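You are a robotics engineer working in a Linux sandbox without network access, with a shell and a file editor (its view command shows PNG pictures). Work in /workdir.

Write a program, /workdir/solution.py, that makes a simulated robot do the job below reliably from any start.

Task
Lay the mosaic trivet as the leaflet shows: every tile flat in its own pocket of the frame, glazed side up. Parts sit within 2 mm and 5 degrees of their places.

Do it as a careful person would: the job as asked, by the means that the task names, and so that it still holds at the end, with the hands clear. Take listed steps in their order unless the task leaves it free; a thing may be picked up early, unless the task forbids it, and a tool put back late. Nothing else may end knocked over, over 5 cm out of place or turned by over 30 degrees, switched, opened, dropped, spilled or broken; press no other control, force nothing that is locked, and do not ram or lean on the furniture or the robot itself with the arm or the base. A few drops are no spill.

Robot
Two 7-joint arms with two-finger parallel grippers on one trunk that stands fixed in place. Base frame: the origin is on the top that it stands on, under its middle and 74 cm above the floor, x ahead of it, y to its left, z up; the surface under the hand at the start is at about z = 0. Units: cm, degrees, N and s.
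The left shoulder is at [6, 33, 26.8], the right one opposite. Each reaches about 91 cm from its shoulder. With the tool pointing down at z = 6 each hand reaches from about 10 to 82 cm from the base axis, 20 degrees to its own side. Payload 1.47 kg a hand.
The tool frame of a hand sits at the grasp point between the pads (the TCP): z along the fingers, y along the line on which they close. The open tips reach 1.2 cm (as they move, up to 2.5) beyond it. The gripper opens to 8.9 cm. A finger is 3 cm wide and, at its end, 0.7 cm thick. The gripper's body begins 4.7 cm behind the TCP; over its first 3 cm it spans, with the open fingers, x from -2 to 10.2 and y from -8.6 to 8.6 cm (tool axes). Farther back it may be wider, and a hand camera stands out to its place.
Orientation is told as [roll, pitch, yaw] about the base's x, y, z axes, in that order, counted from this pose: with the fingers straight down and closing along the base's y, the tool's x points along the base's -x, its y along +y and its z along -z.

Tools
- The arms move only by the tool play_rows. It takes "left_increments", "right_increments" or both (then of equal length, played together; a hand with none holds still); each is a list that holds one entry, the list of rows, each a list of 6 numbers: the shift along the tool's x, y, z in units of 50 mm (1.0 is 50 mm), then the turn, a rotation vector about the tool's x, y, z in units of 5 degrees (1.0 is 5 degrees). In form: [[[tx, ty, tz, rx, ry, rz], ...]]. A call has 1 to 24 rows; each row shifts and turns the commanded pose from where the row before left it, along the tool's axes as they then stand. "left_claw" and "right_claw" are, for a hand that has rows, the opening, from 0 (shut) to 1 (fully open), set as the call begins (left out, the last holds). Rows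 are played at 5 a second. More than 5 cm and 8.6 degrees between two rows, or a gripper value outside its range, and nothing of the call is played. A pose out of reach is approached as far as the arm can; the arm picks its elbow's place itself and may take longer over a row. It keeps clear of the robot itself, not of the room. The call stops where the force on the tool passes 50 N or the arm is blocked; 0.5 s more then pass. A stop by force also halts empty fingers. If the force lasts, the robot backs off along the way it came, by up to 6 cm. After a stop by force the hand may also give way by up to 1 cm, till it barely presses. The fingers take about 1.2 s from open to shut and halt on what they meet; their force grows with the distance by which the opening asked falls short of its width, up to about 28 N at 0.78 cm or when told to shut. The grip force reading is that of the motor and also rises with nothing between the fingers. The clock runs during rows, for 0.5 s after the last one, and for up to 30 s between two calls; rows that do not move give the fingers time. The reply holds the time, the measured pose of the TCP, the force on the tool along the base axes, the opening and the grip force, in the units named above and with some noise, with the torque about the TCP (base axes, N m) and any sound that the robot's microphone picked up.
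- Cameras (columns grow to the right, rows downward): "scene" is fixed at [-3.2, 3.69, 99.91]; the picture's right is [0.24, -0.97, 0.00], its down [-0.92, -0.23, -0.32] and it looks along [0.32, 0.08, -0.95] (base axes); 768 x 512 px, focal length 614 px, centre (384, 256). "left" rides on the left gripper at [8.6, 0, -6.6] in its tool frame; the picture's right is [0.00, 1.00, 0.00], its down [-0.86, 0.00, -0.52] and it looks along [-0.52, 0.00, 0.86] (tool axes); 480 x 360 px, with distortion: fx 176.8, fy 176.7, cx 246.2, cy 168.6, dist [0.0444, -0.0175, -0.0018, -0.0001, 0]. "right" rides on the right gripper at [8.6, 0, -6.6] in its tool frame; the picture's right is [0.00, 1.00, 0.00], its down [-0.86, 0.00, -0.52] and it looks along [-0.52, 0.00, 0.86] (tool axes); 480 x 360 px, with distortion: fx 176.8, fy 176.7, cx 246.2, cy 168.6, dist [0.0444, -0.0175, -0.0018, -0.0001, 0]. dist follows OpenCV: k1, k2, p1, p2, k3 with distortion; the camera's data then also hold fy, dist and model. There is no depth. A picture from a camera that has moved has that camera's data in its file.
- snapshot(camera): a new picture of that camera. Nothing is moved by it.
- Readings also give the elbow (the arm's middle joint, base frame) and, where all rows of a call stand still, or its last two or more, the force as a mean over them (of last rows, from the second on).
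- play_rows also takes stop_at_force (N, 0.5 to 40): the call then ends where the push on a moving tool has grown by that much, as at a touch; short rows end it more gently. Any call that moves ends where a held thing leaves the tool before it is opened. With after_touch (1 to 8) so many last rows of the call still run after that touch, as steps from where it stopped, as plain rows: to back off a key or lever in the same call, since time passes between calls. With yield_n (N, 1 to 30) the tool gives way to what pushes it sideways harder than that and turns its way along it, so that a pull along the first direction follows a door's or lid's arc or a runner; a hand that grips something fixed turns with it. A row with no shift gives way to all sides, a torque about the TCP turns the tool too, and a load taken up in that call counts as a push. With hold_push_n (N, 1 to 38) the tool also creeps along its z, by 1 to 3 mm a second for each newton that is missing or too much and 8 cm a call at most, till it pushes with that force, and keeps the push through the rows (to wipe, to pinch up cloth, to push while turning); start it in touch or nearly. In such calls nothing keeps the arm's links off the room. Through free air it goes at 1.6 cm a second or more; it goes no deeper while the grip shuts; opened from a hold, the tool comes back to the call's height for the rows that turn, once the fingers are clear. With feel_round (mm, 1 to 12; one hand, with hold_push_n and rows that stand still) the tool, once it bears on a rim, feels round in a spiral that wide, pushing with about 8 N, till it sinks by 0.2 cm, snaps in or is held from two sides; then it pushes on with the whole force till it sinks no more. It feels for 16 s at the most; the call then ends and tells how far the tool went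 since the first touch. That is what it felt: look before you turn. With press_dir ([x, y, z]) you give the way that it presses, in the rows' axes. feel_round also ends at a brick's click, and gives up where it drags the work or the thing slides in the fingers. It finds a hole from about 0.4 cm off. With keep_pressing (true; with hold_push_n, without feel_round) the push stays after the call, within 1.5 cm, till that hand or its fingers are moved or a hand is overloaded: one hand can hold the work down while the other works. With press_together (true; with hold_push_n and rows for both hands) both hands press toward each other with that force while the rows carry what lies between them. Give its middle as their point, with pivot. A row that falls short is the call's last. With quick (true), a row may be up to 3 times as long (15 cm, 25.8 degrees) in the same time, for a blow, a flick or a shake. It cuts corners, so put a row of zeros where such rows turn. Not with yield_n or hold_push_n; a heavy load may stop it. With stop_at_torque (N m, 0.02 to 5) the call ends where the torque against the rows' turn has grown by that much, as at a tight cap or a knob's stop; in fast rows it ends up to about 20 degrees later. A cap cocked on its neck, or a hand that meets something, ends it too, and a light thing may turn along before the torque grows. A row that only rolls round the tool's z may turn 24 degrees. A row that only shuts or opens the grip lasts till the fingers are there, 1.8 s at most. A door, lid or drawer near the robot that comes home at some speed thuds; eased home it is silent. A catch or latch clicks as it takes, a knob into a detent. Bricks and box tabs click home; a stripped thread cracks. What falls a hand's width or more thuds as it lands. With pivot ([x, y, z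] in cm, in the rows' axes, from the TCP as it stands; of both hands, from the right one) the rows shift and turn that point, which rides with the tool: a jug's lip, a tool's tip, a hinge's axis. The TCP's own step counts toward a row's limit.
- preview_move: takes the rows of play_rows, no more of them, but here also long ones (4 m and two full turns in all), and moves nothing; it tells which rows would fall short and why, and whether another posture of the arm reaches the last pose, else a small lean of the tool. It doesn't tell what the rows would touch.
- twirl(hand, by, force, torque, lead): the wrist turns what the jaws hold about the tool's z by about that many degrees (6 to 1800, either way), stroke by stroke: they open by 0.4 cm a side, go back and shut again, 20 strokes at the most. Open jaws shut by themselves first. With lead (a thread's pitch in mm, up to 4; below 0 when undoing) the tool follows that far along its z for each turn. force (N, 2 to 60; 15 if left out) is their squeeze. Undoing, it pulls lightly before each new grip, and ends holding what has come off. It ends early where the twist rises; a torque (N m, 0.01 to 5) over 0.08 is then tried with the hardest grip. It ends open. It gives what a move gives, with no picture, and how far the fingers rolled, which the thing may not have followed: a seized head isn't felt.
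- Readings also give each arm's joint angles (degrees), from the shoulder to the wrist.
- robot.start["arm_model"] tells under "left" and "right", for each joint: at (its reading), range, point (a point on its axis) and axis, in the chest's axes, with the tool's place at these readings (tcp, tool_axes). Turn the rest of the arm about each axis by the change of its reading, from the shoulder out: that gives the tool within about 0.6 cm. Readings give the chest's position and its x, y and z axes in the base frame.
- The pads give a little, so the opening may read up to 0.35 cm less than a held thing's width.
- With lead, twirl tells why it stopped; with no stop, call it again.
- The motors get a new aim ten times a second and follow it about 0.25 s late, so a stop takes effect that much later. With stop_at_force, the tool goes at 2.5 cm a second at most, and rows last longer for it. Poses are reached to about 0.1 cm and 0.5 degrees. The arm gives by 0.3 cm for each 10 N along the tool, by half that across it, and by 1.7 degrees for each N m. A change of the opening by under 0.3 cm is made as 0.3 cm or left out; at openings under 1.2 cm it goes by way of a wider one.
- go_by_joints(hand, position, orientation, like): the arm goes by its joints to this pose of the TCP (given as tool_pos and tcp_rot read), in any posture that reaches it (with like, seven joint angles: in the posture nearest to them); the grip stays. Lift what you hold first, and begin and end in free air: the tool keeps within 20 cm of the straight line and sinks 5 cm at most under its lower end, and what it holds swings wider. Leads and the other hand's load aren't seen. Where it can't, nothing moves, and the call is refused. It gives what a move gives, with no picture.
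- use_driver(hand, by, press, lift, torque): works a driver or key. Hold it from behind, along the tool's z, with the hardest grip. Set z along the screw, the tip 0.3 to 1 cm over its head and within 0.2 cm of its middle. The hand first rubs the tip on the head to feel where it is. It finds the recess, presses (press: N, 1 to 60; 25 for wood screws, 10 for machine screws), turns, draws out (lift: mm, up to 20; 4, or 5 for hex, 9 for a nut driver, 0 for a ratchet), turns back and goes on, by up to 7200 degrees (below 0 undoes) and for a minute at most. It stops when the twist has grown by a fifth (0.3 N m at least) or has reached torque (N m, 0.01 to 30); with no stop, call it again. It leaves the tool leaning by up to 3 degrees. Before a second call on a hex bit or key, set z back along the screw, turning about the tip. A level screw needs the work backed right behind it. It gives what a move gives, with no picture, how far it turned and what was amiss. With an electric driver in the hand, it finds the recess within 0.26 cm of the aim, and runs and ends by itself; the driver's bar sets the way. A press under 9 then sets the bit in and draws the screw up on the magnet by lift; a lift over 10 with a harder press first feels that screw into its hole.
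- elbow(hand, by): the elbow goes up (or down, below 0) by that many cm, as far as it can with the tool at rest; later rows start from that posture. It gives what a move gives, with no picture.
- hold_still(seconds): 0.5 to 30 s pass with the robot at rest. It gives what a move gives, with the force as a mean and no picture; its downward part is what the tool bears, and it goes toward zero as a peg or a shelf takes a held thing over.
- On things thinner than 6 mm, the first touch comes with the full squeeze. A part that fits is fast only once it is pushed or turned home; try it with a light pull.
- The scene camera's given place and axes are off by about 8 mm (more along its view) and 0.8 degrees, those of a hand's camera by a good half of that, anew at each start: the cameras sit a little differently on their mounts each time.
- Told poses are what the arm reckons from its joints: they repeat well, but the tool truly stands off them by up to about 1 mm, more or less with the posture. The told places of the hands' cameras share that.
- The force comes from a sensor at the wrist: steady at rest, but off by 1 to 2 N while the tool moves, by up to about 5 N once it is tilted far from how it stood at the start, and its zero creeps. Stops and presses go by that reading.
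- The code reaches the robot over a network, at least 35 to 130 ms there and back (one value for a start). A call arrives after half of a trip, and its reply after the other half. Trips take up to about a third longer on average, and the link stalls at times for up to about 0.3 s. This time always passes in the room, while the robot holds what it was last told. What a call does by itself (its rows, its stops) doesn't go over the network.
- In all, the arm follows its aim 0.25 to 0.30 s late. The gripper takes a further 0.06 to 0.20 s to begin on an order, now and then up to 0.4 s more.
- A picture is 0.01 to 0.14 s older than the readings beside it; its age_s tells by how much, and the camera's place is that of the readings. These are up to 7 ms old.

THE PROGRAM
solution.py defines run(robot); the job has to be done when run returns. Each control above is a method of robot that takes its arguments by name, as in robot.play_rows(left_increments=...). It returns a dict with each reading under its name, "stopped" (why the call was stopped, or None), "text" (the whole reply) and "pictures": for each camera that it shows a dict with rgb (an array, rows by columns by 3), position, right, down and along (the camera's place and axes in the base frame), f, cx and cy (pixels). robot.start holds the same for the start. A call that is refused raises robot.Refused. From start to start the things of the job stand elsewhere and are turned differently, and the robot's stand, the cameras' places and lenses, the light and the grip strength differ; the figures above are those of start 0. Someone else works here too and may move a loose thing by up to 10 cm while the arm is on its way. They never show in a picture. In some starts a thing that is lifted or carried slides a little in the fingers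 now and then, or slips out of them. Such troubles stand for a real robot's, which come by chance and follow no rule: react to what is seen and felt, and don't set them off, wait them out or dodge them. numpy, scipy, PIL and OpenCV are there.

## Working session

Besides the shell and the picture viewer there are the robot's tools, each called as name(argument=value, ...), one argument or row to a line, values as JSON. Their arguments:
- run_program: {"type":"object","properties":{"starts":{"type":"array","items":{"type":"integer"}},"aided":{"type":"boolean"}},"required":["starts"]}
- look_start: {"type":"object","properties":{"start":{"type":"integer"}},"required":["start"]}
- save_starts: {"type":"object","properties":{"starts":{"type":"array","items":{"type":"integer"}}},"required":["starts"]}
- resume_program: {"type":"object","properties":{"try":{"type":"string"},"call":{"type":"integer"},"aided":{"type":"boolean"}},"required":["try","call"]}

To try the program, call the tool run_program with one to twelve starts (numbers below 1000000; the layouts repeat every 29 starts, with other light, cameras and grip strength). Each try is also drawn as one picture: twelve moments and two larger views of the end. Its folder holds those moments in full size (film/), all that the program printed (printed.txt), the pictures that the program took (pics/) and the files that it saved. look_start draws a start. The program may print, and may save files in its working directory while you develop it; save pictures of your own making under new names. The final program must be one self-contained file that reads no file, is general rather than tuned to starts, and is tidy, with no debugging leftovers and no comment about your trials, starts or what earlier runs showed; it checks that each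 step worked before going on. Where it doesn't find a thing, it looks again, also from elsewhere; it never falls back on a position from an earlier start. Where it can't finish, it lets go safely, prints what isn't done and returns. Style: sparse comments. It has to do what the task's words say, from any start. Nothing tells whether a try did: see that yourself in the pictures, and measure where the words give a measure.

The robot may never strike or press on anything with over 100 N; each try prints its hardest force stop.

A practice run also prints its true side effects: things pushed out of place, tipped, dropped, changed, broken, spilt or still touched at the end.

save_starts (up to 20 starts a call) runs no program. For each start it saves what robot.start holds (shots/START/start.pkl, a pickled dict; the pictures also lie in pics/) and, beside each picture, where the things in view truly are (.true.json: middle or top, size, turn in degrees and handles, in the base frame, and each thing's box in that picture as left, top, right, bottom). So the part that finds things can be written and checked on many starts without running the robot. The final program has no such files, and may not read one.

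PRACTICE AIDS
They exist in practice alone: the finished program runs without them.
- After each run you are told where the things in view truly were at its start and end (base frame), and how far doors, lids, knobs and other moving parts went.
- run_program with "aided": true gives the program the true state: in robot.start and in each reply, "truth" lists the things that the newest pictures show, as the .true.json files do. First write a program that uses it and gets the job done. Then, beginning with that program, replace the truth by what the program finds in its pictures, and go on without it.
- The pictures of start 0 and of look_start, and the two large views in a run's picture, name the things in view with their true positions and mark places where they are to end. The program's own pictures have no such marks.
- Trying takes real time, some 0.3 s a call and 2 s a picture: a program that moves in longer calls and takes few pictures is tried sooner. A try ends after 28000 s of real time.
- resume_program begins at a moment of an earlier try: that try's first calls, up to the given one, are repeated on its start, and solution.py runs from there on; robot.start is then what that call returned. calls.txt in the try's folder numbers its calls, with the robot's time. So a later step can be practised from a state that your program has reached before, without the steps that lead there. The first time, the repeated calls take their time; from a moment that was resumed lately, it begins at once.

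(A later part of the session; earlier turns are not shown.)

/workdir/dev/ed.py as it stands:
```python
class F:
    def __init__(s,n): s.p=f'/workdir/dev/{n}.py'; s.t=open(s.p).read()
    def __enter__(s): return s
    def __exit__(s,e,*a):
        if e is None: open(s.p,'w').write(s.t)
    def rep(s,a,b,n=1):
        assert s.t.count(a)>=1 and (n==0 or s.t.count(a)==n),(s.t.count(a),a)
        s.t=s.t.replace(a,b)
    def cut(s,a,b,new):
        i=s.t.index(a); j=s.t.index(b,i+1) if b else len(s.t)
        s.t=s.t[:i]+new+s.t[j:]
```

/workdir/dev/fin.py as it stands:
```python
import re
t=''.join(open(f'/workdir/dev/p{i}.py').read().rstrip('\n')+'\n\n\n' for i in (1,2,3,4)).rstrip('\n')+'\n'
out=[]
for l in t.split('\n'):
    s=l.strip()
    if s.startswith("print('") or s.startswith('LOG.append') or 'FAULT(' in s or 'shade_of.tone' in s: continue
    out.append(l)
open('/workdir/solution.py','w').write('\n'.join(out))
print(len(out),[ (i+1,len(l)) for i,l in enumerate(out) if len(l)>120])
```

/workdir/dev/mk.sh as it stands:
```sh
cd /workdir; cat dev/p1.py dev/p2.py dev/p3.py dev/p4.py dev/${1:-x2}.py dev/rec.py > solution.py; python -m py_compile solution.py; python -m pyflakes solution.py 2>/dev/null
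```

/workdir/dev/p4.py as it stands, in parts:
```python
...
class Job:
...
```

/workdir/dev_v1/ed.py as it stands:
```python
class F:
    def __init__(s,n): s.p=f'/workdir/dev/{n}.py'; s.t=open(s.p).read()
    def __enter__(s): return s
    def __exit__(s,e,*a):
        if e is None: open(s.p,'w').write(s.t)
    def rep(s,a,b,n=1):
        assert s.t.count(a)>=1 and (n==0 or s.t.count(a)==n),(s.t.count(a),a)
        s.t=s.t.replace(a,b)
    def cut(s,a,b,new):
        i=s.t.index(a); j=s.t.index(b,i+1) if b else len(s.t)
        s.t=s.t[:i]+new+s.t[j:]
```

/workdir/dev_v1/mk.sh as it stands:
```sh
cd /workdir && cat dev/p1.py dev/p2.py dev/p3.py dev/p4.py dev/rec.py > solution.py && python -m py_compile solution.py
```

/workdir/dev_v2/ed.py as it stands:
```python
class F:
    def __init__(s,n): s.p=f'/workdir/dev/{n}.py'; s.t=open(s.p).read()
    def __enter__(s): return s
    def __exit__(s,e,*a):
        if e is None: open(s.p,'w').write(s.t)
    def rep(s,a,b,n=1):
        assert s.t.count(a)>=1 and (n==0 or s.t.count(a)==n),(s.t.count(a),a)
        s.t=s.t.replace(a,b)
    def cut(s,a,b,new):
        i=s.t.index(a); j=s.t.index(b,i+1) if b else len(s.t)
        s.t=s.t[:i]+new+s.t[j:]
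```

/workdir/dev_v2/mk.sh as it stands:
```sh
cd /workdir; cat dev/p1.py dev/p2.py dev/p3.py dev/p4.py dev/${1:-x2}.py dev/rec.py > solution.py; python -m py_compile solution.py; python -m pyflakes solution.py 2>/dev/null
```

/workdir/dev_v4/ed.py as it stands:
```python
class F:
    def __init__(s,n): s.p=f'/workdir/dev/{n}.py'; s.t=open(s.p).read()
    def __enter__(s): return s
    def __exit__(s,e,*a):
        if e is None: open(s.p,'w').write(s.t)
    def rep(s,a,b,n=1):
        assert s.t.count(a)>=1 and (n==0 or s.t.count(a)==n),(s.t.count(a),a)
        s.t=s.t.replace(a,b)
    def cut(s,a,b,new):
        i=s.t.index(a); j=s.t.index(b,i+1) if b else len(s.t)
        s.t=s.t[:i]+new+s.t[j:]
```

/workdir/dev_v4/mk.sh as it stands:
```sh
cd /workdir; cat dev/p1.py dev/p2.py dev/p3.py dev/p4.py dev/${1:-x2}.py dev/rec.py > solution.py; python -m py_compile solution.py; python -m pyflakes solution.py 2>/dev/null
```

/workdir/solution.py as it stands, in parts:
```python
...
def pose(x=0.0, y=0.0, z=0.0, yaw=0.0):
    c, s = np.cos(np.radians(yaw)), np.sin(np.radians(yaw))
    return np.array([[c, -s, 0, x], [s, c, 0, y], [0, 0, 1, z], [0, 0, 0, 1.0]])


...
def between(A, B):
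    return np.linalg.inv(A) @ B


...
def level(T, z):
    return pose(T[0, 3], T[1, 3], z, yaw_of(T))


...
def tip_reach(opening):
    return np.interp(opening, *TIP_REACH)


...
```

```bash
cd /workdir/dev && python - <<'E'
from ed import F
with F('p4') as f:
    f.rep("x, y, z = between(arm.hand, level(T, top))[:3, 3]","x, _, z = between(arm.hand, level(T, top))[:3, 3]")
    f.rep("np.r_[x, y, z + tip_reach(width)]","np.r_[x, _, z + tip_reach(width)]")
    f.rep("""        places = [(36, 14), (36, -8), (36, 36), (28, 14), (44, 0), (36, -30)]
        for x, y in places if self.frame is None else [self.frame[:2, 3]] + places:
""","""        for x, y in LOOKOUTS if self.frame is None else [self.frame[:2, 3]] + LOOKOUTS:
""")
    f.rep("pose(33, 14) if self.frame is None","pose(*LOOKOUTS[0]) if self.frame is None")
    f.rep("CALIBRATION_STANDS = ","LOOKOUTS = [(36, 14), (36, -8), (36, 36), (28, 14), (44, 0), (36, -30)]\nCALIBRATION_STANDS = ")
E
python fin.py; cd ..; python -m py_compile solution.py; cp solution.py dev/final_a.py; md5sum solution.py; tail -62 solution.py
```

```text
1380 []
15e70cd7ac0d9947379fe98ea53a4569  solution.py

    # ---- the whole

    def inspect(self):
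        """Check by eye which laid tiles are still in their pockets; returns whether their shades are right."""
        view, lights = self.view_frame(), []
        for pocket in self.pockets:
            colour = np.percentile(view.colours(face_of(pocket.cells, self.frame @ pocket.pose)), 70, axis=0) + 12
            pocket.filled = pocket.filled and colour.max() < 1.35 * colour.min()
            if pocket.filled:
                lights.append((colour.mean(), SHADES.index(pocket.shade)))
        return (np.diff([shade for _, shade in sorted(lights)]) >= 0).all()

    def work(self):
        """Go on with the job from whatever state it is in."""
        self.let_go()
        self.find_frame()
        for arm in self.arms:
            if not arm.calibrated and (self.setbacks < 4 or not self.pockets):
                self.calibrate(arm)
            if self.leaflet is None:
                self.study_leaflet()
            self.draw_frame_clear()
        if any(pocket.filled for pocket in self.pockets):
            self.inspect()
        if self.stray and self.setbacks % 5 and not any(self.fetch_stray() for _ in range(6)):
            raise Setback('a stray tile does not come to lie flat')
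        self.take_stock()
        while self.open_pockets():
            cells = min(p.cells for p in self.open_pockets())
            plan = self.plan(cells) or self.make_way(cells)
            self.lay(plan, self.take(plan))
        if not self.inspect() or self.open_pockets():
            raise Setback('the mosaic does not look like the leaflet')

    def persist(self):
        """Work, and start afresh after each setback; returns what came of it."""
        while True:
            try:
                self.work()
                return 'The mosaic is laid.'
            except (Setback, self.robot.Refused) as trouble:
                print(f'Setback: {trouble}')
                if isinstance(trouble, Slip):
                    self.stray.pose = self.arm.hand
                self.setbacks += 1
                if self.setbacks >= PATIENCE:
                    left = ', '.join(f'{SIZES[p.cells]} {p.shade}' for p in self.open_pockets()) or 'none'
                    return f'Not done: {trouble}. Tiles still to lay: {left if self.pockets else "all"}.'

    def stand_clear(self):
        for step in [self.let_go] + [arm.park for arm in self.arms]:
            with suppress(Setback, self.robot.Refused):
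                step()


def run(robot):
    job = Job(robot)
    try:
        print(job.persist())
    finally:
        job.stand_clear()
```

run_program(
  starts=[110,111,112,113,114,115,116,117,118,119],
)

```text
start 110: the program ran to its end; ended at 1341 s after 515 calls; force stops 0; side effects: none; picture: runs/030_start110/film.png
truly, at the start (base frame, cm): trivet frame middle [31.0, 10.0, 1.1], turned -90.0 degrees; large black tile middle [37.8, 45.4, 0.9], turned -20.0 degrees; large white tile middle [37.7, -8.3, 0.9], turned -86.0 degrees; large grey tile middle [22.3, 28.3, 0.9], turned -88.0 degrees; large black tile middle [22.3, -23.7, 0.9], turned 7.0 degrees; oblong white tile middle [37.7, 28.3, 0.9], turned -84.0 degrees; oblong black tile middle [27.5, -13.1, 0.9], turned 10.0 degrees; oblong white tile middle [31.0, 34.9, 0.9], turned 86.0 degrees; oblong black tile middle [30.3, -23.5, 0.9], turned -95.0 degrees; oblong white tile middle [20.5, 44.3, 0.9], turned 136.0 degrees; oblong grey tile middle [22.3, -8.3, 0.9], turned -7.0 degrees; small grey tile middle [40.8, 38.8, 0.9], turned 45.0 degrees; small grey tile middle [37.6, -21.0, 0.9], turned 23.0 degrees; small white tile middle [27.7, 44.3, 0.9], turned 50.0 degrees; small grey tile middle [30.0, -8.3, 0.9], turned -97.0 degrees; small black tile middle [30.0, 28.3, 0.9], turned -86.0 degrees
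truly, at the end (base frame, cm): trivet frame middle [31.0, 10.0, 1.1], turned -90.0 degrees; large black tile middle [34.7, 15.2, 2.0], turned 90.0 degrees; oblong white tile middle [29.5, 16.5, 2.0], turned -1.0 degrees; oblong white tile middle [34.7, 11.3, 2.0], turned -1.0 degrees; oblong black tile middle [36.0, 7.4, 2.0], turned 91.0 degrees; oblong grey tile middle [23.0, 15.2, 2.0], turned -90.0 degrees; small white tile middle [30.8, 14.0, 2.0], turned 90.0 degrees; small black tile middle [25.6, 16.6, 2.0], turned -90.0 degrees; green tile tray middle [30.0, 36.0, 0.6], turned -90.0 degrees
The mosaic is laid.

start 111: the program ran to its end; ended at 1303 s after 510 calls; force stops 0; side effects: none; picture: runs/030_start111/film.png
truly, at the start (base frame, cm): trivet frame middle [36.0, 15.0, 1.1], turned -90.0 degrees; large black tile middle [43.7, 50.4, 0.9], turned 120.0 degrees; large white tile middle [43.4, -4.8, 0.9], turned -89.0 degrees; large grey tile middle [27.3, 33.3, 0.9], turned -88.0 degrees; large black tile middle [27.2, -19.3, 0.9], turned 4.0 degrees; oblong white tile middle [42.7, 33.3, 0.9], turned -84.0 degrees; oblong black tile middle [32.7, -10.2, 0.9], turned -7.0 degrees; oblong white tile middle [35.0, 41.0, 0.9], turned -3.0 degrees; oblong black tile middle [33.3, -16.0, 0.9], turned 87.0 degrees; oblong white tile middle [25.2, 47.6, 0.9], turned 131.0 degrees; oblong grey tile middle [28.0, -4.0, 0.9], turned -10.0 degrees; small grey tile middle [40.6, 39.7, 0.9], turned 65.0 degrees; small grey tile middle [44.5, -15.9, 0.9], turned -29.0 degrees; small white tile middle [33.0, 51.8, 0.9], turned 150.0 degrees; small grey tile middle [35.7, -4.4, 0.9], turned -100.0 degrees; small black tile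 middle [35.0, 33.3, 0.9], turned -86.0 degrees
truly, at the end (base frame, cm): trivet frame middle [36.0, 15.0, 1.1], turned -90.0 degrees; large black tile middle [39.7, 20.2, 2.0], turned -180.0 degrees; large white tile middle [37.1, 9.8, 2.0], turned -180.0 degrees; large grey tile middle [31.9, 17.7, 2.0], turned -90.0 degrees; large black tile middle [29.3, 9.9, 2.0], turned 90.0 degrees; oblong white tile middle [34.5, 21.5, 2.0], turned 0.0 degrees; oblong black tile middle [35.8, 15.0, 2.0], turned -90.0 degrees; oblong white tile middle [29.3, 13.7, 2.0], turned 0.0 degrees; oblong black tile middle [41.0, 12.4, 2.0], turned -90.0 degrees; oblong white tile middle [39.7, 16.3, 2.0], turned -180.0 degrees; oblong grey tile middle [28.0, 20.2, 2.0], turned -90.0 degrees; small grey tile middle [41.0, 8.5, 2.0], turned 0.0 degrees; small grey tile middle [38.4, 13.7, 2.0], turned 0.0 degrees; small white tile middle [28.0, 16.4, 2.0], turned 90.0 degrees; small grey tile middle [33.2, 13.8, 2.0], turned -90.0 degrees; small black tile middle [33.2, 11.1, 2.0], turned -179.0 degrees
Setback: the views of the frame disagree
Setback: the views of the frame disagree
The mosaic is laid.

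start 112: the program ran to its end; ended at 1411 s after 566 calls; force stops 0; side effects: none; picture: runs/030_start112/film.png
truly, at the start (base frame, cm): trivet frame middle [31.0, 20.0, 1.1], turned -90.0 degrees; large black tile middle [37.7, 53.7, 0.9], turned -4.0 degrees; large white tile middle [38.0, -0.2, 0.9], turned -89.0 degrees; large grey tile middle [22.3, 38.3, 0.9], turned -88.0 degrees; large black tile middle [21.9, -16.4, 0.9], turned 66.0 degrees; oblong white tile middle [37.7, 38.3, 0.9], turned -84.0 degrees; oblong black tile middle [37.9, -13.6, 0.9], turned 51.0 degrees; oblong white tile middle [32.4, 49.6, 0.9], turned -92.0 degrees; oblong black tile middle [29.9, -7.5, 0.9], turned -100.0 degrees; oblong white tile middle [21.7, 55.9, 0.9], turned -129.0 degrees; oblong grey tile middle [22.7, 0.6, 0.9], turned -10.0 degrees; small grey tile middle [37.7, 46.0, 0.9], turned -83.0 degrees; small grey tile middle [38.2, -6.5, 0.9], turned -157.0 degrees; small white tile middle [26.8, 56.7, 0.9], turned 88.0 degrees; small grey tile middle [30.4, 0.2, 0.9], turned -100.0 degrees; small black tile middle [30.0, 38.3, 0.9], turned -86.0 degrees
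truly, at the end (base frame, cm): trivet frame middle [31.0, 20.0, 1.1], turned -90.0 degrees; large black tile middle [24.3, 14.8, 2.0], turned 0.0 degrees; large white tile middle [32.1, 14.8, 2.0], turned 0.0 degrees; large grey tile middle [26.9, 22.6, 2.0], turned 0.0 degrees; large black tile middle [34.7, 25.2, 2.0], turned -90.0 degrees; oblong white tile middle [24.3, 18.7, 2.0], turned 0.0 degrees; oblong black tile middle [36.0, 17.4, 2.0], turned 90.0 degrees; oblong white tile middle [29.5, 26.5, 2.0], turned 0.0 degrees; oblong black tile middle [30.8, 20.0, 2.0], turned -90.0 degrees; oblong white tile middle [34.7, 21.3, 2.0], turned -179.0 degrees; oblong grey tile middle [23.0, 25.2, 2.0], turned -89.0 degrees; small grey tile middle [33.4, 18.8, 2.0], turned -90.0 degrees; small grey tile middle [28.2, 13.5, 2.0], turned -90.0 degrees; small white tile middle [30.8, 24.0, 2.0], turned -180.0 degrees; small grey tile middle [28.2, 18.7, 2.0], turned -89.0 degrees; small black tile middle [28.2, 16.1, 2.0], turned -90.0 degrees
Setback: nothing was felt where a surface was seen
Setback: the tile slipped out of the fingers
Setback: the tile slipped out of the fingers
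The mosaic is laid.

start 113: the program ran to its end; ended at 1201 s after 495 calls; force stops 0; side effects: none; picture: runs/030_start113/film.png
truly, at the start (base frame, cm): trivet frame middle [31.0, 20.0, 1.1], turned -90.0 degrees; large black tile middle [39.4, 56.1, 0.9], turned 101.0 degrees; large white tile middle [37.7, 1.7, 0.9], turned -86.0 degrees; large grey tile middle [22.3, 38.3, 0.9], turned -88.0 degrees; large black tile middle [22.3, -13.7, 0.9], turned 7.0 degrees; oblong white tile middle [37.7, 38.3, 0.9], turned -84.0 degrees; oblong black tile middle [30.3, -13.7, 0.9], turned 14.0 degrees; oblong white tile middle [30.0, 46.0, 0.9], turned -3.0 degrees; oblong black tile middle [31.5, -6.6, 0.9], turned 52.0 degrees; oblong white tile middle [24.7, 50.9, 0.9], turned 30.0 degrees; oblong grey tile middle [22.3, 1.7, 0.9], turned -7.0 degrees; small grey tile middle [34.7, 49.9, 0.9], turned -4.0 degrees; small grey tile middle [40.6, -17.4, 0.9], turned 60.0 degrees; small white tile middle [30.3, 51.1, 0.9], turned 94.0 degrees; small grey tile middle [30.0, 1.7, 0.9], turned -97.0 degrees; small black tile middle [30.0, 38.3, 0.9], turned -86.0 degrees
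truly, at the end (base frame, cm): trivet frame middle [31.0, 20.0, 1.1], turned -90.0 degrees; large black tile middle [34.7, 25.2, 2.0], turned 180.0 degrees; large white tile middle [32.1, 14.8, 2.0], turned 0.0 degrees; large grey tile middle [26.9, 22.6, 2.0], turned 180.0 degrees; large black tile middle [24.3, 14.8, 2.0], turned -90.0 degrees; oblong white tile middle [34.7, 21.3, 2.0], turned 0.0 degrees; oblong black tile middle [36.0, 17.5, 2.0], turned 90.0 degrees; oblong white tile middle [24.3, 18.8, 2.0], turned 0.0 degrees; oblong black tile middle [30.8, 20.0, 2.0], turned 90.0 degrees; oblong white tile middle [29.5, 26.5, 2.0], turned 0.0 degrees; oblong grey tile middle [22.9, 25.2, 2.0], turned 90.0 degrees; small grey tile middle [33.4, 18.7, 2.0], turned 0.0 degrees; small grey tile middle [28.2, 18.7, 2.0], turned 90.0 degrees; small white tile middle [30.8, 23.9, 2.0], turned 90.0 degrees; small grey tile middle [36.0, 13.5, 2.0], turned -91.0 degrees; small black tile middle [25.6, 26.5, 2.0], turned -90.0 degrees
Setback: the tile is no longer where it was
The mosaic is laid.

start 114: the program ran to its end; ended at 1248 s after 490 calls; force stops 0; side effects: none; picture: runs/030_start114/film.png
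truly, at the start (base frame, cm): trivet frame middle [36.0, 15.0, 1.1], turned -90.0 degrees; large black tile middle [42.7, 48.7, 0.9], turned -4.0 degrees; large white tile middle [42.7, -3.3, 0.9], turned -86.0 degrees; large grey tile middle [27.3, 33.3, 0.9], turned -88.0 degrees; large black tile middle [26.3, -16.6, 0.9], turned 95.0 degrees; oblong white tile middle [42.7, 33.3, 0.9], turned -84.0 degrees; oblong black tile middle [40.1, -21.3, 0.9], turned -59.0 degrees; oblong white tile middle [34.6, 42.9, 0.9], turned -179.0 degrees; oblong black tile middle [39.4, -10.2, 0.9], turned -1.0 degrees; oblong white tile middle [28.4, 52.5, 0.9], turned 2.0 degrees; oblong grey tile middle [27.3, -3.3, 0.9], turned -7.0 degrees; small grey tile middle [42.7, 41.0, 0.9], turned -83.0 degrees; small grey tile middle [45.7, -11.3, 0.9], turned -15.0 degrees; small white tile middle [33.8, 37.5, 0.9], turned -34.0 degrees; small grey tile middle [35.0, -3.3, 0.9], turned -97.0 degrees; small black tile middle [35.0, 33.3, 0.9], turned -86.0 degrees
truly, at the end (base frame, cm): trivet frame middle [36.0, 15.0, 1.1], turned -90.0 degrees; large black tile middle [29.3, 9.8, 2.0], turned 0.0 degrees; large white tile middle [37.1, 9.8, 2.0], turned 180.0 degrees; large grey tile middle [31.9, 17.6, 2.0], turned -90.0 degrees; large black tile middle [39.7, 20.2, 2.0], turned -180.0 degrees; oblong white tile middle [34.5, 21.5, 2.0], turned -1.0 degrees; oblong black tile middle [41.0, 12.4, 2.0], turned -89.0 degrees; oblong white tile middle [29.3, 13.7, 2.0], turned -180.0 degrees; oblong black tile middle [35.8, 15.1, 2.0], turned 90.0 degrees; oblong white tile middle [39.7, 16.3, 2.0], turned 0.0 degrees; oblong grey tile middle [28.0, 20.2, 2.0], turned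 -90.0 degrees; small grey tile middle [33.2, 8.6, 2.0], turned 0.0 degrees; small grey tile middle [41.0, 8.5, 2.0], turned 0.0 degrees; small white tile middle [28.0, 16.4, 2.0], turned -90.0 degrees; small grey tile middle [33.2, 13.7, 2.0], turned -90.0 degrees; small black tile middle [33.2, 11.1, 2.0], turned 0.0 degrees
Setback: the fingers get no hold of the tiles that are due
The mosaic is laid.

start 115: the program ran to its end; ended at 1225 s after 488 calls; force stops 0; side effects: none; picture: runs/030_start115/film.png
truly, at the start (base frame, cm): trivet frame middle [38.0, 9.8, 1.1], turned -95.0 degrees; large black tile middle [42.7, 43.7, 0.9], turned -4.0 degrees; large white tile middle [43.7, -10.9, 0.9], turned -92.0 degrees; large grey tile middle [27.3, 28.3, 0.9], turned -88.0 degrees; large black tile middle [26.6, -24.4, 0.9], turned 0.0 degrees; oblong white tile middle [42.7, 28.3, 0.9], turned -84.0 degrees; oblong black tile middle [41.2, -23.8, 0.9], turned -72.0 degrees; oblong white tile middle [33.7, 39.0, 0.9], turned -112.0 degrees; oblong black tile middle [44.5, -17.6, 0.9], turned -147.0 degrees; oblong white tile middle [27.3, 43.7, 0.9], turned -94.0 degrees; oblong grey tile middle [28.4, -9.1, 0.9], turned -13.0 degrees; small grey tile middle [44.9, 35.7, 0.9], turned 32.0 degrees; small grey tile middle [39.2, -18.0, 0.9], turned 91.0 degrees; small white tile middle [34.2, 45.6, 0.9], turned -126.0 degrees; small grey tile middle [36.0, -10.0, 0.9], turned -103.0 degrees; small black tile middle [35.0, 28.3, 0.9], turned -86.0 degrees
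truly, at the end (base frame, cm): trivet frame middle [32.9, 8.7, 1.1], turned -95.0 degrees; large black tile middle [25.8, 4.1, 2.0], turned -5.0 degrees; large white tile middle [33.6, 3.5, 2.0], turned 175.0 degrees; large grey tile middle [29.0, 11.7, 2.0], turned -95.0 degrees; large black tile middle [37.0, 13.6, 2.0], turned 85.0 degrees; oblong white tile middle [32.0, 15.4, 2.0], turned -5.0 degrees; oblong black tile middle [37.6, 5.7, 2.0], turned 85.0 degrees; oblong white tile middle [26.1, 8.0, 2.0], turned 175.0 degrees; oblong black tile middle [32.7, 8.8, 2.0], turned -95.0 degrees; oblong white tile middle [36.7, 9.7, 2.0], turned 175.0 degrees; oblong grey tile middle [25.3, 14.6, 2.0], turned -95.0 degrees; small grey tile middle [37.3, 1.8, 2.0], turned -5.0 degrees; small grey tile middle [29.5, 2.5, 2.0], turned -95.0 degrees; small white tile middle [25.0, 10.8, 2.0], turned 175.0 degrees; small grey tile middle [29.9, 7.6, 2.0], turned -95.0 degrees; small black tile middle [28.1, 15.7, 2.0], turned -5.0 degrees
Setback: nothing was felt where a surface was seen
The mosaic is laid.

start 116: the program ran to its end; ended at 1185 s after 471 calls; force stops 0; side effects: none; picture: runs/030_start116/film.png
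truly, at the start (base frame, cm): trivet frame middle [36.0, 15.0, 1.1], turned -90.0 degrees; large black tile middle [42.7, 48.7, 0.9], turned -4.0 degrees; large white tile middle [43.4, -2.4, 0.9], turned -86.0 degrees; large grey tile middle [27.3, 33.3, 0.9], turned -88.0 degrees; large black tile middle [27.8, -17.7, 0.9], turned 6.0 degrees; oblong white tile middle [42.7, 33.3, 0.9], turned -84.0 degrees; oblong black tile middle [46.5, -9.0, 0.9], turned -91.0 degrees; oblong white tile middle [26.0, 40.2, 0.9], turned 152.0 degrees; oblong black tile middle [31.0, -9.7, 0.9], turned 29.0 degrees; oblong white tile middle [30.4, 51.7, 0.9], turned 89.0 degrees; oblong grey tile middle [28.0, -2.3, 0.9], turned -7.0 degrees; small grey tile middle [40.6, 39.7, 0.9], turned 170.0 degrees; small grey tile middle [42.0, -12.2, 0.9], turned -126.0 degrees; small white tile middle [35.5, 45.5, 0.9], turned 106.0 degrees; small grey tile middle [35.7, -2.4, 0.9], turned -97.0 degrees; small black tile middle [35.0, 33.3, 0.9], turned -86.0 degrees
truly, at the end (base frame, cm): trivet frame middle [36.0, 15.0, 1.1], turned -90.0 degrees; large black tile middle [39.7, 20.3, 2.0], turned 0.0 degrees; large white tile middle [37.1, 9.8, 2.0], turned 1.0 degrees; large grey tile middle [31.9, 17.6, 2.0], turned -90.0 degrees; large black tile middle [29.3, 9.8, 2.0], turned 90.0 degrees; oblong white tile middle [29.3, 13.7, 2.0], turned 0.0 degrees; oblong black tile middle [40.9, 12.4, 2.0], turned 90.0 degrees; oblong white tile middle [39.7, 16.3, 2.0], turned 180.0 degrees; oblong black tile middle [35.8, 15.0, 2.0], turned 90.0 degrees; oblong white tile middle [34.5, 21.5, 2.0], turned 0.0 degrees; oblong grey tile middle [28.0, 20.2, 2.0], turned -90.0 degrees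; small grey tile middle [33.2, 8.5, 2.0], turned 90.0 degrees; small grey tile middle [38.4, 13.7, 2.0], turned -90.0 degrees; small white tile middle [28.0, 16.4, 2.0], turned -180.0 degrees; small grey tile middle [33.2, 13.8, 2.0], turned -90.0 degrees; small black tile middle [33.2, 11.1, 2.0], turned -1.0 degrees
The mosaic is laid.

start 117: the program ran to its end; ended at 1103 s after 445 calls; force stops 0; side effects: none; picture: runs/030_start117/film.png
truly, at the start (base frame, cm): trivet frame middle [36.0, 15.0, 1.1], turned -90.0 degrees; large black tile middle [44.4, 48.0, 0.9], turned 17.0 degrees; large white tile middle [42.7, -3.3, 0.9], turned -86.0 degrees; large grey tile middle [27.3, 33.3, 0.9], turned -88.0 degrees; large black tile middle [26.6, -16.8, 0.9], turned -29.0 degrees; oblong white tile middle [42.7, 33.3, 0.9], turned -84.0 degrees; oblong black tile middle [35.0, -19.1, 0.9], turned -68.0 degrees; oblong white tile middle [33.3, 39.0, 0.9], turned 163.0 degrees; oblong black tile middle [35.8, -10.6, 0.9], turned -70.0 degrees; oblong white tile middle [25.6, 50.2, 0.9], turned 73.0 degrees; oblong grey tile middle [27.3, -3.3, 0.9], turned -7.0 degrees; small grey tile middle [44.0, 42.4, 0.9], turned -93.0 degrees; small grey tile middle [44.7, -17.5, 0.9], turned 91.0 degrees; small white tile middle [35.0, 48.7, 0.9], turned -5.0 degrees; small grey tile middle [35.0, -3.3, 0.9], turned -97.0 degrees; small black tile middle [35.0, 33.3, 0.9], turned -86.0 degrees
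truly, at the end (base frame, cm): trivet frame middle [36.0, 15.0, 1.1], turned -90.0 degrees; large black tile middle [39.7, 20.2, 2.0], turned 90.0 degrees; large white tile middle [37.1, 9.8, 2.0], turned -90.0 degrees; large grey tile middle [31.9, 17.7, 2.0], turned 0.0 degrees; large black tile middle [29.3, 9.8, 2.0], turned 0.0 degrees; oblong white tile middle [39.7, 16.4, 2.0], turned -180.0 degrees; oblong black tile middle [41.0, 12.4, 2.0], turned -90.0 degrees; oblong white tile middle [34.5, 21.5, 2.0], turned 0.0 degrees; oblong black tile middle [35.8, 15.0, 2.0], turned -90.0 degrees; oblong white tile middle [29.3, 13.7, 2.0], turned 0.0 degrees; oblong grey tile middle [28.0, 20.2, 2.0], turned -90.0 degrees; small grey tile middle [33.2, 8.5, 2.0], turned 0.0 degrees; small grey tile middle [38.4, 13.7, 2.0], turned -180.0 degrees; small white tile middle [28.0, 16.3, 2.0], turned -90.0 degrees; small grey tile middle [33.2, 13.7, 2.0], turned -90.0 degrees; small black tile middle [33.2, 11.2, 2.0], turned 0.0 degrees
The mosaic is laid.

start 118: the program ran to its end; ended at 1184 s after 482 calls; force stops 0; side effects: none; picture: runs/030_start118/film.png
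truly, at the start (base frame, cm): trivet frame middle [31.0, 20.0, 1.1], turned -90.0 degrees; large black tile middle [39.8, 55.8, 0.9], turned -93.0 degrees; large white tile middle [38.0, 2.4, 0.9], turned -83.0 degrees; large grey tile middle [22.3, 38.3, 0.9], turned -88.0 degrees; large black tile middle [23.4, -13.8, 0.9], turned 10.0 degrees; oblong white tile middle [37.7, 38.3, 0.9], turned -84.0 degrees; oblong black tile middle [38.8, -11.4, 0.9], turned 19.0 degrees; oblong white tile middle [28.8, 44.5, 0.9], turned -124.0 degrees; oblong black tile middle [28.3, -3.2, 0.9], turned 2.0 degrees; oblong white tile middle [22.3, 53.7, 0.9], turned -94.0 degrees; oblong grey tile middle [22.7, 1.6, 0.9], turned -4.0 degrees; small grey tile middle [35.0, 48.7, 0.9], turned 152.0 degrees; small grey tile middle [35.8, -16.3, 0.9], turned 59.0 degrees; small white tile middle [32.6, 56.5, 0.9], turned 94.0 degrees; small grey tile middle [30.3, 2.0, 0.9], turned -94.0 degrees; small black tile middle [30.0, 38.3, 0.9], turned -86.0 degrees
truly, at the end (base frame, cm): trivet frame middle [31.0, 20.0, 1.1], turned -90.0 degrees; large black tile middle [34.7, 25.2, 2.0], turned 0.0 degrees; large white tile middle [32.1, 14.8, 2.0], turned -90.0 degrees; large grey tile middle [26.9, 22.6, 2.0], turned 0.0 degrees; large black tile middle [24.3, 14.8, 2.0], turned 90.0 degrees; oblong white tile middle [34.7, 21.3, 2.0], turned 0.0 degrees; oblong black tile middle [30.8, 20.0, 2.0], turned 89.0 degrees; oblong white tile middle [24.3, 18.8, 2.0], turned -180.0 degrees; oblong black tile middle [36.0, 17.4, 2.0], turned -90.0 degrees; oblong white tile middle [29.5, 26.5, 2.0], turned -180.0 degrees; oblong grey tile middle [23.0, 25.2, 2.0], turned -90.0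 degrees; small grey tile middle [33.4, 18.7, 2.0], turned 180.0 degrees; small grey tile middle [28.2, 18.7, 2.0], turned -180.0 degrees; small white tile middle [30.8, 23.9, 2.0], turned -180.0 degrees; small grey tile middle [28.2, 13.5, 2.0], turned -90.0 degrees; small black tile middle [28.2, 16.1, 2.0], turned -90.0 degrees
The mosaic is laid.

start 119: the program ran to its end; ended at 2930 s after 1027 calls; force stops 0; side effects: none; picture: runs/030_start119/film.png
truly, at the start (base frame, cm): trivet frame middle [36.0, 20.0, 1.1], turned -90.0 degrees; large black tile middle [42.7, 53.7, 0.9], turned -4.0 degrees; large white tile middle [43.1, 0.6, 0.9], turned -92.0 degrees; large grey tile middle [27.3, 38.3, 0.9], turned -88.0 degrees; large black tile middle [28.5, -10.8, 0.9], turned -11.0 degrees; oblong white tile middle [42.7, 38.3, 0.9], turned -84.0 degrees; oblong black tile middle [44.5, -15.4, 0.9], turned 94.0 degrees; oblong white tile middle [32.4, 45.8, 0.9], turned 110.0 degrees; oblong black tile middle [40.4, -5.9, 0.9], turned -10.0 degrees; oblong white tile middle [27.3, 53.7, 0.9], turned -94.0 degrees; oblong grey tile middle [27.8, 2.4, 0.9], turned -13.0 degrees; small grey tile middle [40.5, 46.4, 0.9], turned -170.0 degrees; small grey tile middle [36.4, -12.1, 0.9], turned 9.0 degrees; small white tile middle [33.6, 56.6, 0.9], turned 98.0 degrees; small grey tile middle [35.5, 1.5, 0.9], turned -103.0 degrees; small black tile middle [35.0, 38.3, 0.9], turned -86.0 degrees
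truly, at the end (base frame, cm): trivet frame middle [36.0, 20.0, 1.1], turned -90.0 degrees; large black tile middle [42.7, 53.7, 0.9], turned -4.0 degrees; large white tile middle [43.2, 0.7, 0.9], turned -92.0 degrees; large grey tile middle [27.3, 38.3, 0.9], turned -88.0 degrees; large black tile middle [28.5, -10.8, 0.9], turned -11.0 degrees; oblong white tile middle [42.7, 38.3, 0.9], turned -84.0 degrees; oblong black tile middle [44.6, -15.4, 0.9], turned 94.0 degrees; oblong white tile middle [32.4, 45.8, 0.9], turned 110.0 degrees; oblong black tile middle [40.4, -5.9, 0.9], turned -10.0 degrees; oblong white tile middle [27.3, 53.7, 0.9], turned -94.0 degrees; oblong grey tile middle [27.8, 2.4, 0.9], turned -13.0 degrees; small grey tile middle [38.4, 18.7, 2.0], turned -180.0 degrees; small grey tile middle [35.2, -14.5, 0.9], turned -90.0 degrees; small white tile middle [28.0, 21.3, 2.0], turned -180.0 degrees; small grey tile middle [41.0, 13.6, 2.0], turned -90.0 degrees; small black tile middle [33.2, 16.2, 2.0], turned -90.0 degrees
Setback: the views of the frame disagree
Setback: the views of the frame disagree
Setback: the views of the frame disagree
Setback: the frame has moved
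Setback: the frame has moved
Setback: the frame has moved
Setback: a stray tile does not come to lie flat
Setback: the fingers get no hold of the tiles that are due
Setback: the frame has moved
Setback: the fingers get no hold of the tiles that are due
Setback: the fingers get no hold of the tiles that are due
Setback: the fingers get no hold of the tiles that are due
Setback: the fingers get no hold of the tiles that are due
Setback: the fingers get no hold of the tiles that are due
Setback: the fingers get no hold of the tiles that are due
Setback: the fingers get no hold of the tiles that are due
Setback: the fingers get no hold of the tiles that are due
Setback: the fingers get no hold of the tiles that are due
Setback: the fingers get no hold of the tiles that are due
Setback: the fingers get no hold of the tiles that are due
Setback: the fingers get no hold of the tiles that are due
Setback: the fingers get no hold of the tiles that are due
Setback: the fingers get no hold of the tiles that are due
Not done: the fingers get no hold of the tiles that are due. Tiles still to lay: large black, oblong white, oblong grey, large grey, small grey, oblong white, large white, oblong black, oblong white, large black, oblong black.
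```

View /workdir/runs/030_start110/film.png

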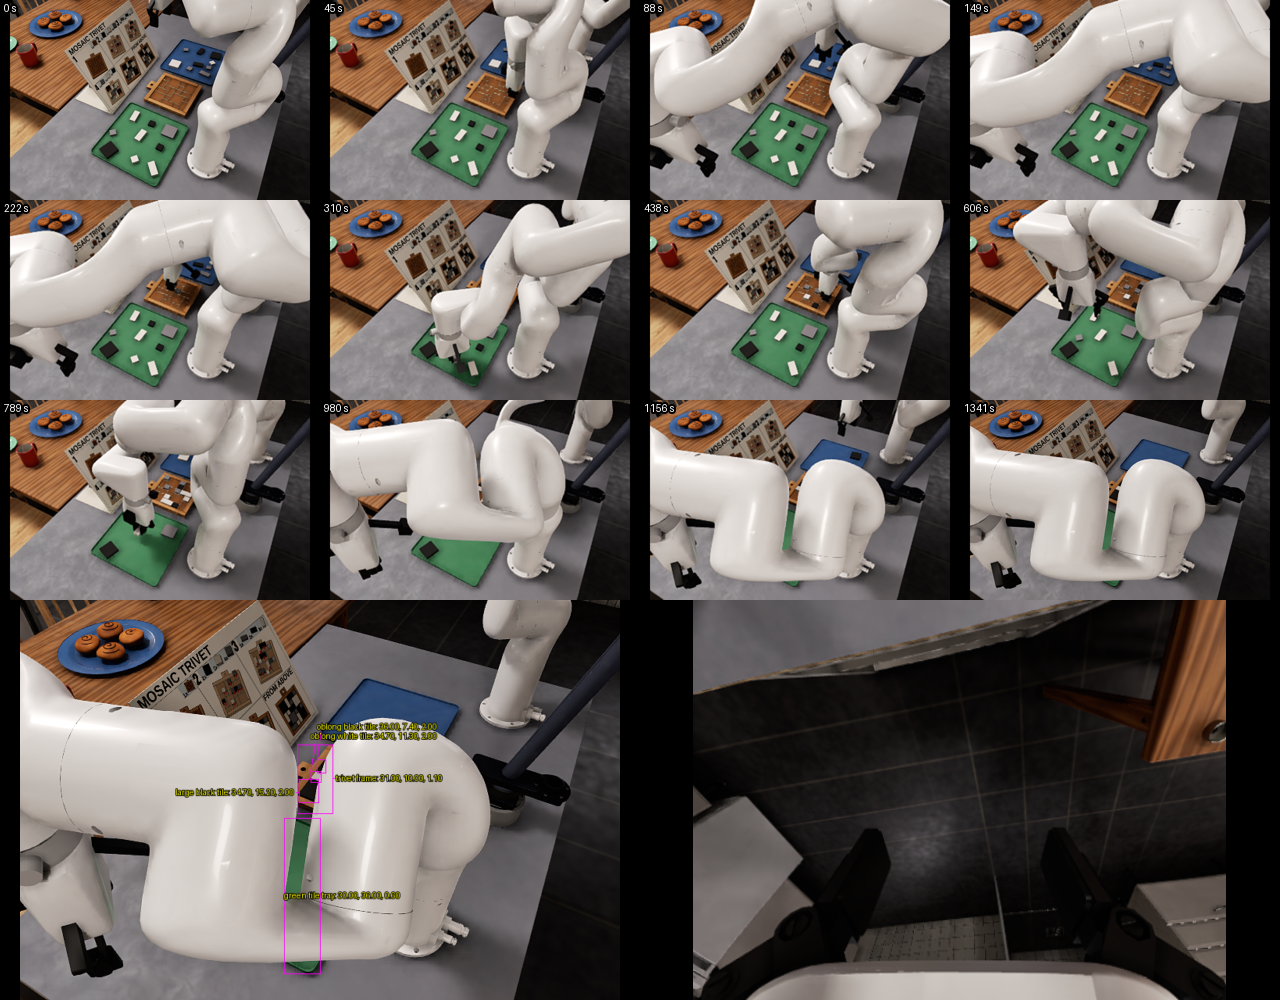

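```bash
cd /workdir; ls runs/030_start119/pics | grep png | head -70 | tr '\n' ' '; head -5 runs/030_start119/calls.txt | cut -c1-200; cat runs/030_start119/pics/$(ls runs/030_start119/pics | grep json | sed -n 8p) | head -c 700; ls runs/030_start111/pics | grep png | head -40 | tr '\n' ' '
```

```text
000_left.png 000_right.png 000_scene.png 009_left.png 011_left.png 014_left.png 016_left.png 019_left.png 022_left.png 025_left.png 033_left.png 036_left.png 043_right.png 045_right.png 048_right.png 050_right.png 053_right.png 060_left.png 066_right.png 068_right.png 070_right.png 073_right.png 075_right.png 082_left.png 087_right.png 089_right.png 091_right.png 094_right.png 096_right.png 1001_left.png 1005_left.png 1008_left.png 1011_right.png 1029_right.png 102_left.png 1034_left.png 1037_left.png 1041_left.png 1044_left.png 1047_right.png 1064_right.png 1067_left.png 1070_left.png 1074_left.png 1077_left.png 107_right.png 1081_right.png 1096_right.png 1099_left.png 110_right.png 112_right.png 114_right.png 116_right.png 123_right.png 126_right.png 129_left.png 132_left.png 143_left.png 154_left.png 165_left.png 175_left.png 187_left.png 197_left.png 208_left.png 220_right.png 232_right.png 245_right.png 249_left.png 253_left.png 255_left.png 1 1.0 s play_rows
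2 5.4 s play_rows
3 10.5 s play_rows
4 15.2 s go_by_joints
5 19.9 s play_rows
{"position": [28.06, 15.37, 14.55], "right": [0.1429, 0.9897, -0.0013], "down": [0.8465, -0.1216, 0.5184], "along": [0.5129, -0.0752, -0.8552], "f": 176.8, "cx": 246.2, "cy": 168.6, "fy": 176.7, "dist": [0.0444, -0.0175, -0.0018, -0.0001, 0], "model": "radial", "age_s": 0.031}000_left.png 000_right.png 000_scene.png 008_left.png 011_left.png 013_left.png 016_left.png 018_left.png 022_left.png 024_left.png 032_left.png 038_left.png 045_right.png 047_right.png 050_right.png 052_right.png 055_right.png 062_left.png 068_right.png 070_right.png 072_right.png 075_right.png 077_right.png 084_left.png 089_right.png 091_right.png 093_right.png 095_right.png 098_right.png 105_right.png 108_right.png 114_left.png 119_right.png 131_right.png 142_right.png 153_right.png 163_right.png 175_right.png 186_right.png 199_right.png 
```

```bash
cd /workdir && cat > dev/last.py <<'E'
import sys,glob,os,cv2,numpy as np
ims=[]
for d in sorted(glob.glob(f'/workdir/runs/{sys.argv[1]}_*')):
    f=max(glob.glob(d+'/pics/*.png'),key=lambda f:int(os.path.basename(f).split('_')[0]))
    im=cv2.resize(cv2.imread(f)[10:250,125:365],(300,300),interpolation=cv2.INTER_CUBIC)
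    cv2.putText(im,d.split('start')[-1],(3,18),0,0.6,(0,255,255),2); ims.append(im)
ims+=[ims[0]*0]*(-len(ims)%4)
cv2.imwrite('/workdir/v/a.png',np.vstack([np.hstack(ims[i:i+4]) for i in range(0,len(ims),4)]))
E
python dev/last.py 030; cat > dev/x7.py <<'E'

def FAULT(job):
    return np.eye(4)

class Done(Exception): pass
def take_stock(self):
    raise Done
Job.take_stock = take_stock
_r = run
def run(robot):
    with suppress(Done):
        _r(robot)
E
bash dev/mk.sh x7
```

```text
(no output)
```

View /workdir/v/a.png

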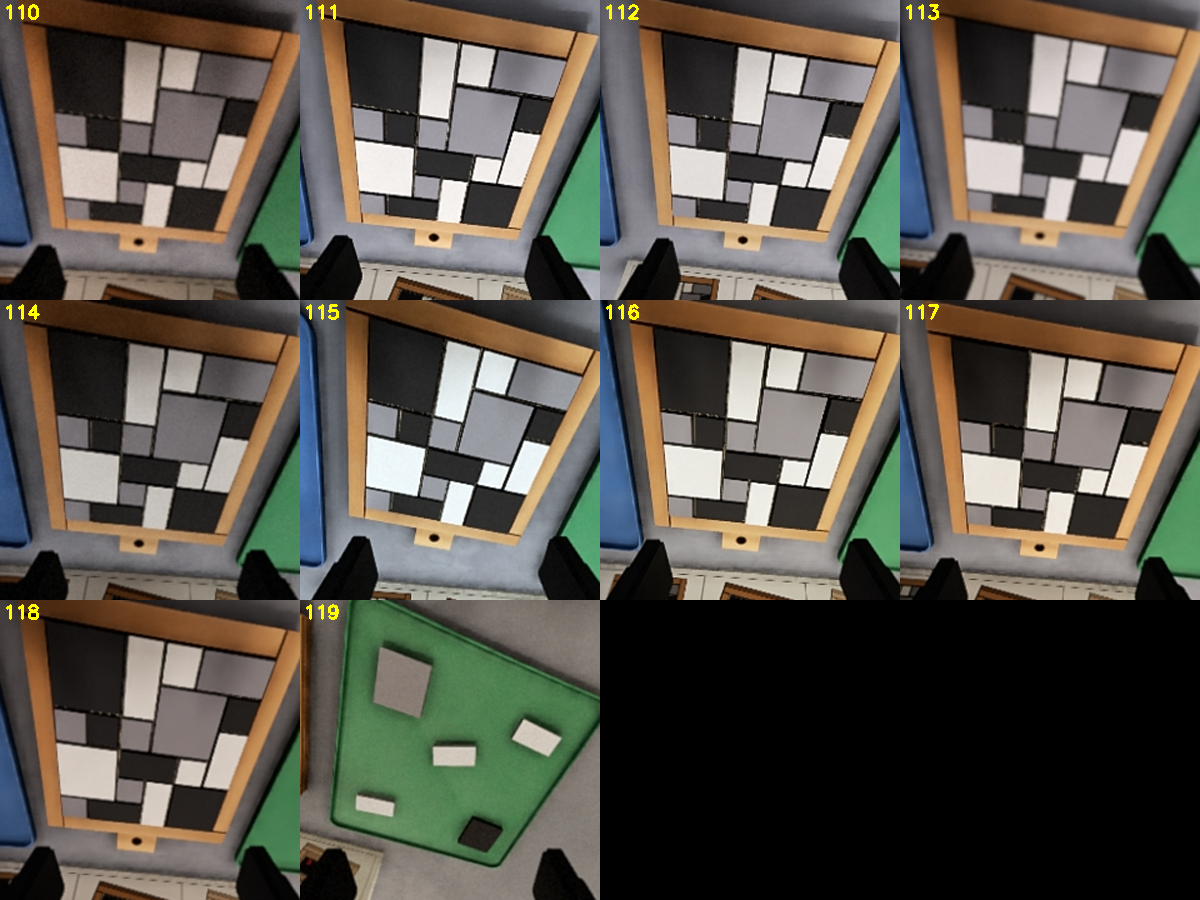

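run_program(
  starts=[111,119],
  aided=true,
)

```text
start 111: the program ran to its end; ended at 165 s after 68 calls; force stops 0; side effects: none; picture: runs/031_start111/film.png
truly, at the start (base frame, cm): trivet frame middle [36.0, 15.0, 1.1], turned -90.0 degrees; large black tile middle [43.7, 50.4, 0.9], turned 120.0 degrees; large white tile middle [43.4, -4.8, 0.9], turned -89.0 degrees; large grey tile middle [27.3, 33.3, 0.9], turned -88.0 degrees; large black tile middle [27.2, -19.3, 0.9], turned 4.0 degrees; oblong white tile middle [42.7, 33.3, 0.9], turned -84.0 degrees; oblong black tile middle [32.7, -10.2, 0.9], turned -7.0 degrees; oblong white tile middle [35.0, 41.0, 0.9], turned -3.0 degrees; oblong black tile middle [33.3, -16.0, 0.9], turned 87.0 degrees; oblong white tile middle [25.2, 47.6, 0.9], turned 131.0 degrees; oblong grey tile middle [28.0, -4.0, 0.9], turned -10.0 degrees; small grey tile middle [40.6, 39.7, 0.9], turned 65.0 degrees; small grey tile middle [44.5, -15.9, 0.9], turned -29.0 degrees; small white tile middle [33.0, 51.8, 0.9], turned 150.0 degrees; small grey tile middle [35.7, -4.4, 0.9], turned -100.0 degrees; small black tile middle [35.0, 33.3, 0.9], turned -86.0 degrees
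truly, at the end (base frame, cm): trivet frame middle [36.0, 15.0, 1.1], turned -90.0 degrees; large black tile middle [43.7, 50.4, 0.9], turned 120.0 degrees; large white tile middle [43.4, -4.8, 0.9], turned -89.0 degrees; large grey tile middle [27.3, 33.3, 0.9], turned -88.0 degrees; large black tile middle [27.2, -19.3, 0.9], turned 4.0 degrees; oblong white tile middle [42.7, 33.3, 0.9], turned -84.0 degrees; oblong black tile middle [32.7, -10.2, 0.9], turned -7.0 degrees; oblong white tile middle [35.0, 41.0, 0.9], turned -3.0 degrees; oblong black tile middle [33.3, -16.0, 0.9], turned 87.0 degrees; oblong white tile middle [25.2, 47.6, 0.9], turned 131.0 degrees; oblong grey tile middle [28.0, -4.0, 0.9], turned -10.0 degrees; small grey tile middle [40.6, 39.7, 0.9], turned 65.0 degrees; small grey tile middle [44.5, -15.9, 0.9], turned -29.0 degrees; small white tile middle [33.0, 51.8, 0.9], turned 150.0 degrees; small grey tile middle [35.7, -4.4, 0.9], turned -100.0 degrees; small black tile middle [35.0, 33.3, 0.9], turned -86.0 degrees

start 119: the program ran to its end; ended at 225 s after 98 calls; force stops 0; side effects: none; picture: runs/031_start119/film.png
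truly, at the start (base frame, cm): trivet frame middle [36.0, 20.0, 1.1], turned -90.0 degrees; large black tile middle [42.7, 53.7, 0.9], turned -4.0 degrees; large white tile middle [43.1, 0.6, 0.9], turned -92.0 degrees; large grey tile middle [27.3, 38.3, 0.9], turned -88.0 degrees; large black tile middle [28.5, -10.8, 0.9], turned -11.0 degrees; oblong white tile middle [42.7, 38.3, 0.9], turned -84.0 degrees; oblong black tile middle [44.5, -15.4, 0.9], turned 94.0 degrees; oblong white tile middle [32.4, 45.8, 0.9], turned 110.0 degrees; oblong black tile middle [40.4, -5.9, 0.9], turned -10.0 degrees; oblong white tile middle [27.3, 53.7, 0.9], turned -94.0 degrees; oblong grey tile middle [27.8, 2.4, 0.9], turned -13.0 degrees; small grey tile middle [40.5, 46.4, 0.9], turned -170.0 degrees; small grey tile middle [36.4, -12.1, 0.9], turned 9.0 degrees; small white tile middle [33.6, 56.6, 0.9], turned 98.0 degrees; small grey tile middle [35.5, 1.5, 0.9], turned -103.0 degrees; small black tile middle [35.0, 38.3, 0.9], turned -86.0 degrees
truly, at the end (base frame, cm): trivet frame middle [36.0, 20.0, 1.1], turned -90.0 degrees; large black tile middle [42.7, 53.7, 0.9], turned -4.0 degrees; large white tile middle [43.1, 0.6, 0.9], turned -92.0 degrees; large grey tile middle [27.3, 38.3, 0.9], turned -88.0 degrees; large black tile middle [28.5, -10.8, 0.9], turned -11.0 degrees; oblong white tile middle [42.7, 38.3, 0.9], turned -84.0 degrees; oblong black tile middle [44.5, -15.4, 0.9], turned 94.0 degrees; oblong white tile middle [32.4, 45.8, 0.9], turned 110.0 degrees; oblong black tile middle [40.4, -5.9, 0.9], turned -10.0 degrees; oblong white tile middle [27.3, 53.7, 0.9], turned -94.0 degrees; oblong grey tile middle [27.8, 2.4, 0.9], turned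 -13.0 degrees; small grey tile middle [40.5, 46.4, 0.9], turned -170.0 degrees; small grey tile middle [36.4, -12.1, 0.9], turned 9.0 degrees; small white tile middle [33.6, 56.6, 0.9], turned 98.0 degrees; small grey tile middle [35.5, 1.5, 0.9], turned -103.0 degrees; small black tile middle [35.0, 38.3, 0.9], turned -86.0 degrees
```

```bash
cd /workdir && cp dev/final_a.py solution.py; for r in 111 119; do grep -vE 'posture|found frame' runs/031_start$r/trace.txt | sed -E 's/ +/ /g' | cut -c1-190; done
```

```text
[19] calib 6 [True, True, True, True, True, True]
[19] fit [ 0.392 0.482 -0.422 -0.002 0.202 -0.311 0.24 0.456 0.42 0. ] [0.104 0.052 0.035 0.05 0.11 0.229] 0.9355932203389831 []
[19] fit [ 0.404 0.481 -0.421 -0.004 0.179 -0.284 0.241 0.458 0.385 -0.31 ] [0.107 0.053 0.035 0.05 0.11 0.228] 0.9416909620991254 [16, 16, 16, 16, 16, 16]
[25] frame [34.509 14.999 2.146 -0.007 0.048 0.134]
[25] mount [ -8.567 0.363 7.212 109.394 110.123 30.807] [34.481 14.996 2.1 0. 0. 0.215] rise 0.02184615384615407
[42] calib 5 [True, True, True, True, True]
[42] fit [ 1.082 0.303 -0.665 -0.211 -0.083 -0.266 0.299 0.891 0.195 0. ] [0.484 0.999 0.017 0.083 0.055 0.171] 0.9201680672268907 []
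[42] Setback: the views of the frame disagree
[59] calib 5 [True, True, True, True, True]
[59] fit [-0.47 -0.497 -1.144 -0.117 0.033 -0.297 -1.022 -0.32 0.374 0. ] [0.054 0.042 0.011 0.039 0.098 0.25 ] 0.918580375782881 []
[59] fit [-0.446 -0.5 -1.144 -0.119 -0.034 -0.186 -1.023 -0.317 0.244 -0.679] [0.062 0.039 0.012 0.039 0.099 0.25 ] 0.9301075268817204 [16, 16, 15, 16, 16]
[65] frame [34.509 15.014 2.096 -0.002 0.07 0.113]
[65] mount [ -9.568 -0.35 7.333 109.362 109.977 30.678] [34.483 15.018 2.1 0. 0. 0.215] rise 0.0018461538461536087
[19] calib 6 [True, True, True, True, True, True]
[19] fit [ 0.414 -0.074 0.414 -0.055 0.044 -0.47 0.194 0.379 0.491 0. ] [0.108 0.078 0.018 0.118 0.099 0.285] 0.9320214669051878 []
[19] fit [ 0.441 -0.074 0.415 -0.054 -0.016 -0.388 0.196 0.383 0.388 -0.489] [0.117 0.077 0.018 0.12 0.099 0.286] 0.9419847328244275 [16, 16, 16, 16, 16, 16]
[25] frame [34.561 20.047 2.156 -0.005 -0.031 0.219]
[25] mount [ -8.476 0.317 6.252 109.216 110.088 30.339] [34.562 20.045 2.1 0. 0. 0.255] rise 0.06061538461538474
[40] calib 5 [True, True, True, True, True]
[40] fit [-0.765 -0.639 0.346 -0.026 0.168 -0.109 -0.428 -0.61 0.174 0. ] [0.059 0.133 0.932 0.242 0.109 0.079] 0.906801007556675 []
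[40] Setback: the views of the frame disagree
[57] calib 5 [True, True, True, True, True]
[57] fit [-0.767 -0.615 0.34 0.038 0.145 -0.012 -0.45 -0.617 0.1 0. ] [0.027 0.109 0.958 0.253 0.128 0.073] 0.8987341772151899 []
[57] Setback: the views of the frame disagree
[74] calib 5 [True, True, True, True, True]
[74] fit [-0.734 -0.653 0.335 0.009 0.089 0.015 -0.484 -0.598 0.048 0. ] [0.036 0.127 0.962 0.224 0.089 0.091] 0.9051282051282051 []
[74] Setback: the views of the frame disagree
[91] calib 5 [True, True, True, True, True]
[91] fit [-0.725 -0.635 0.343 -0.026 0.082 -0.039 -0.459 -0.591 0.097 0. ] [0.03 0.134 0.961 0.234 0.105 0.119] 0.906801007556675 []
[91] Setback: the views of the frame disagree
```

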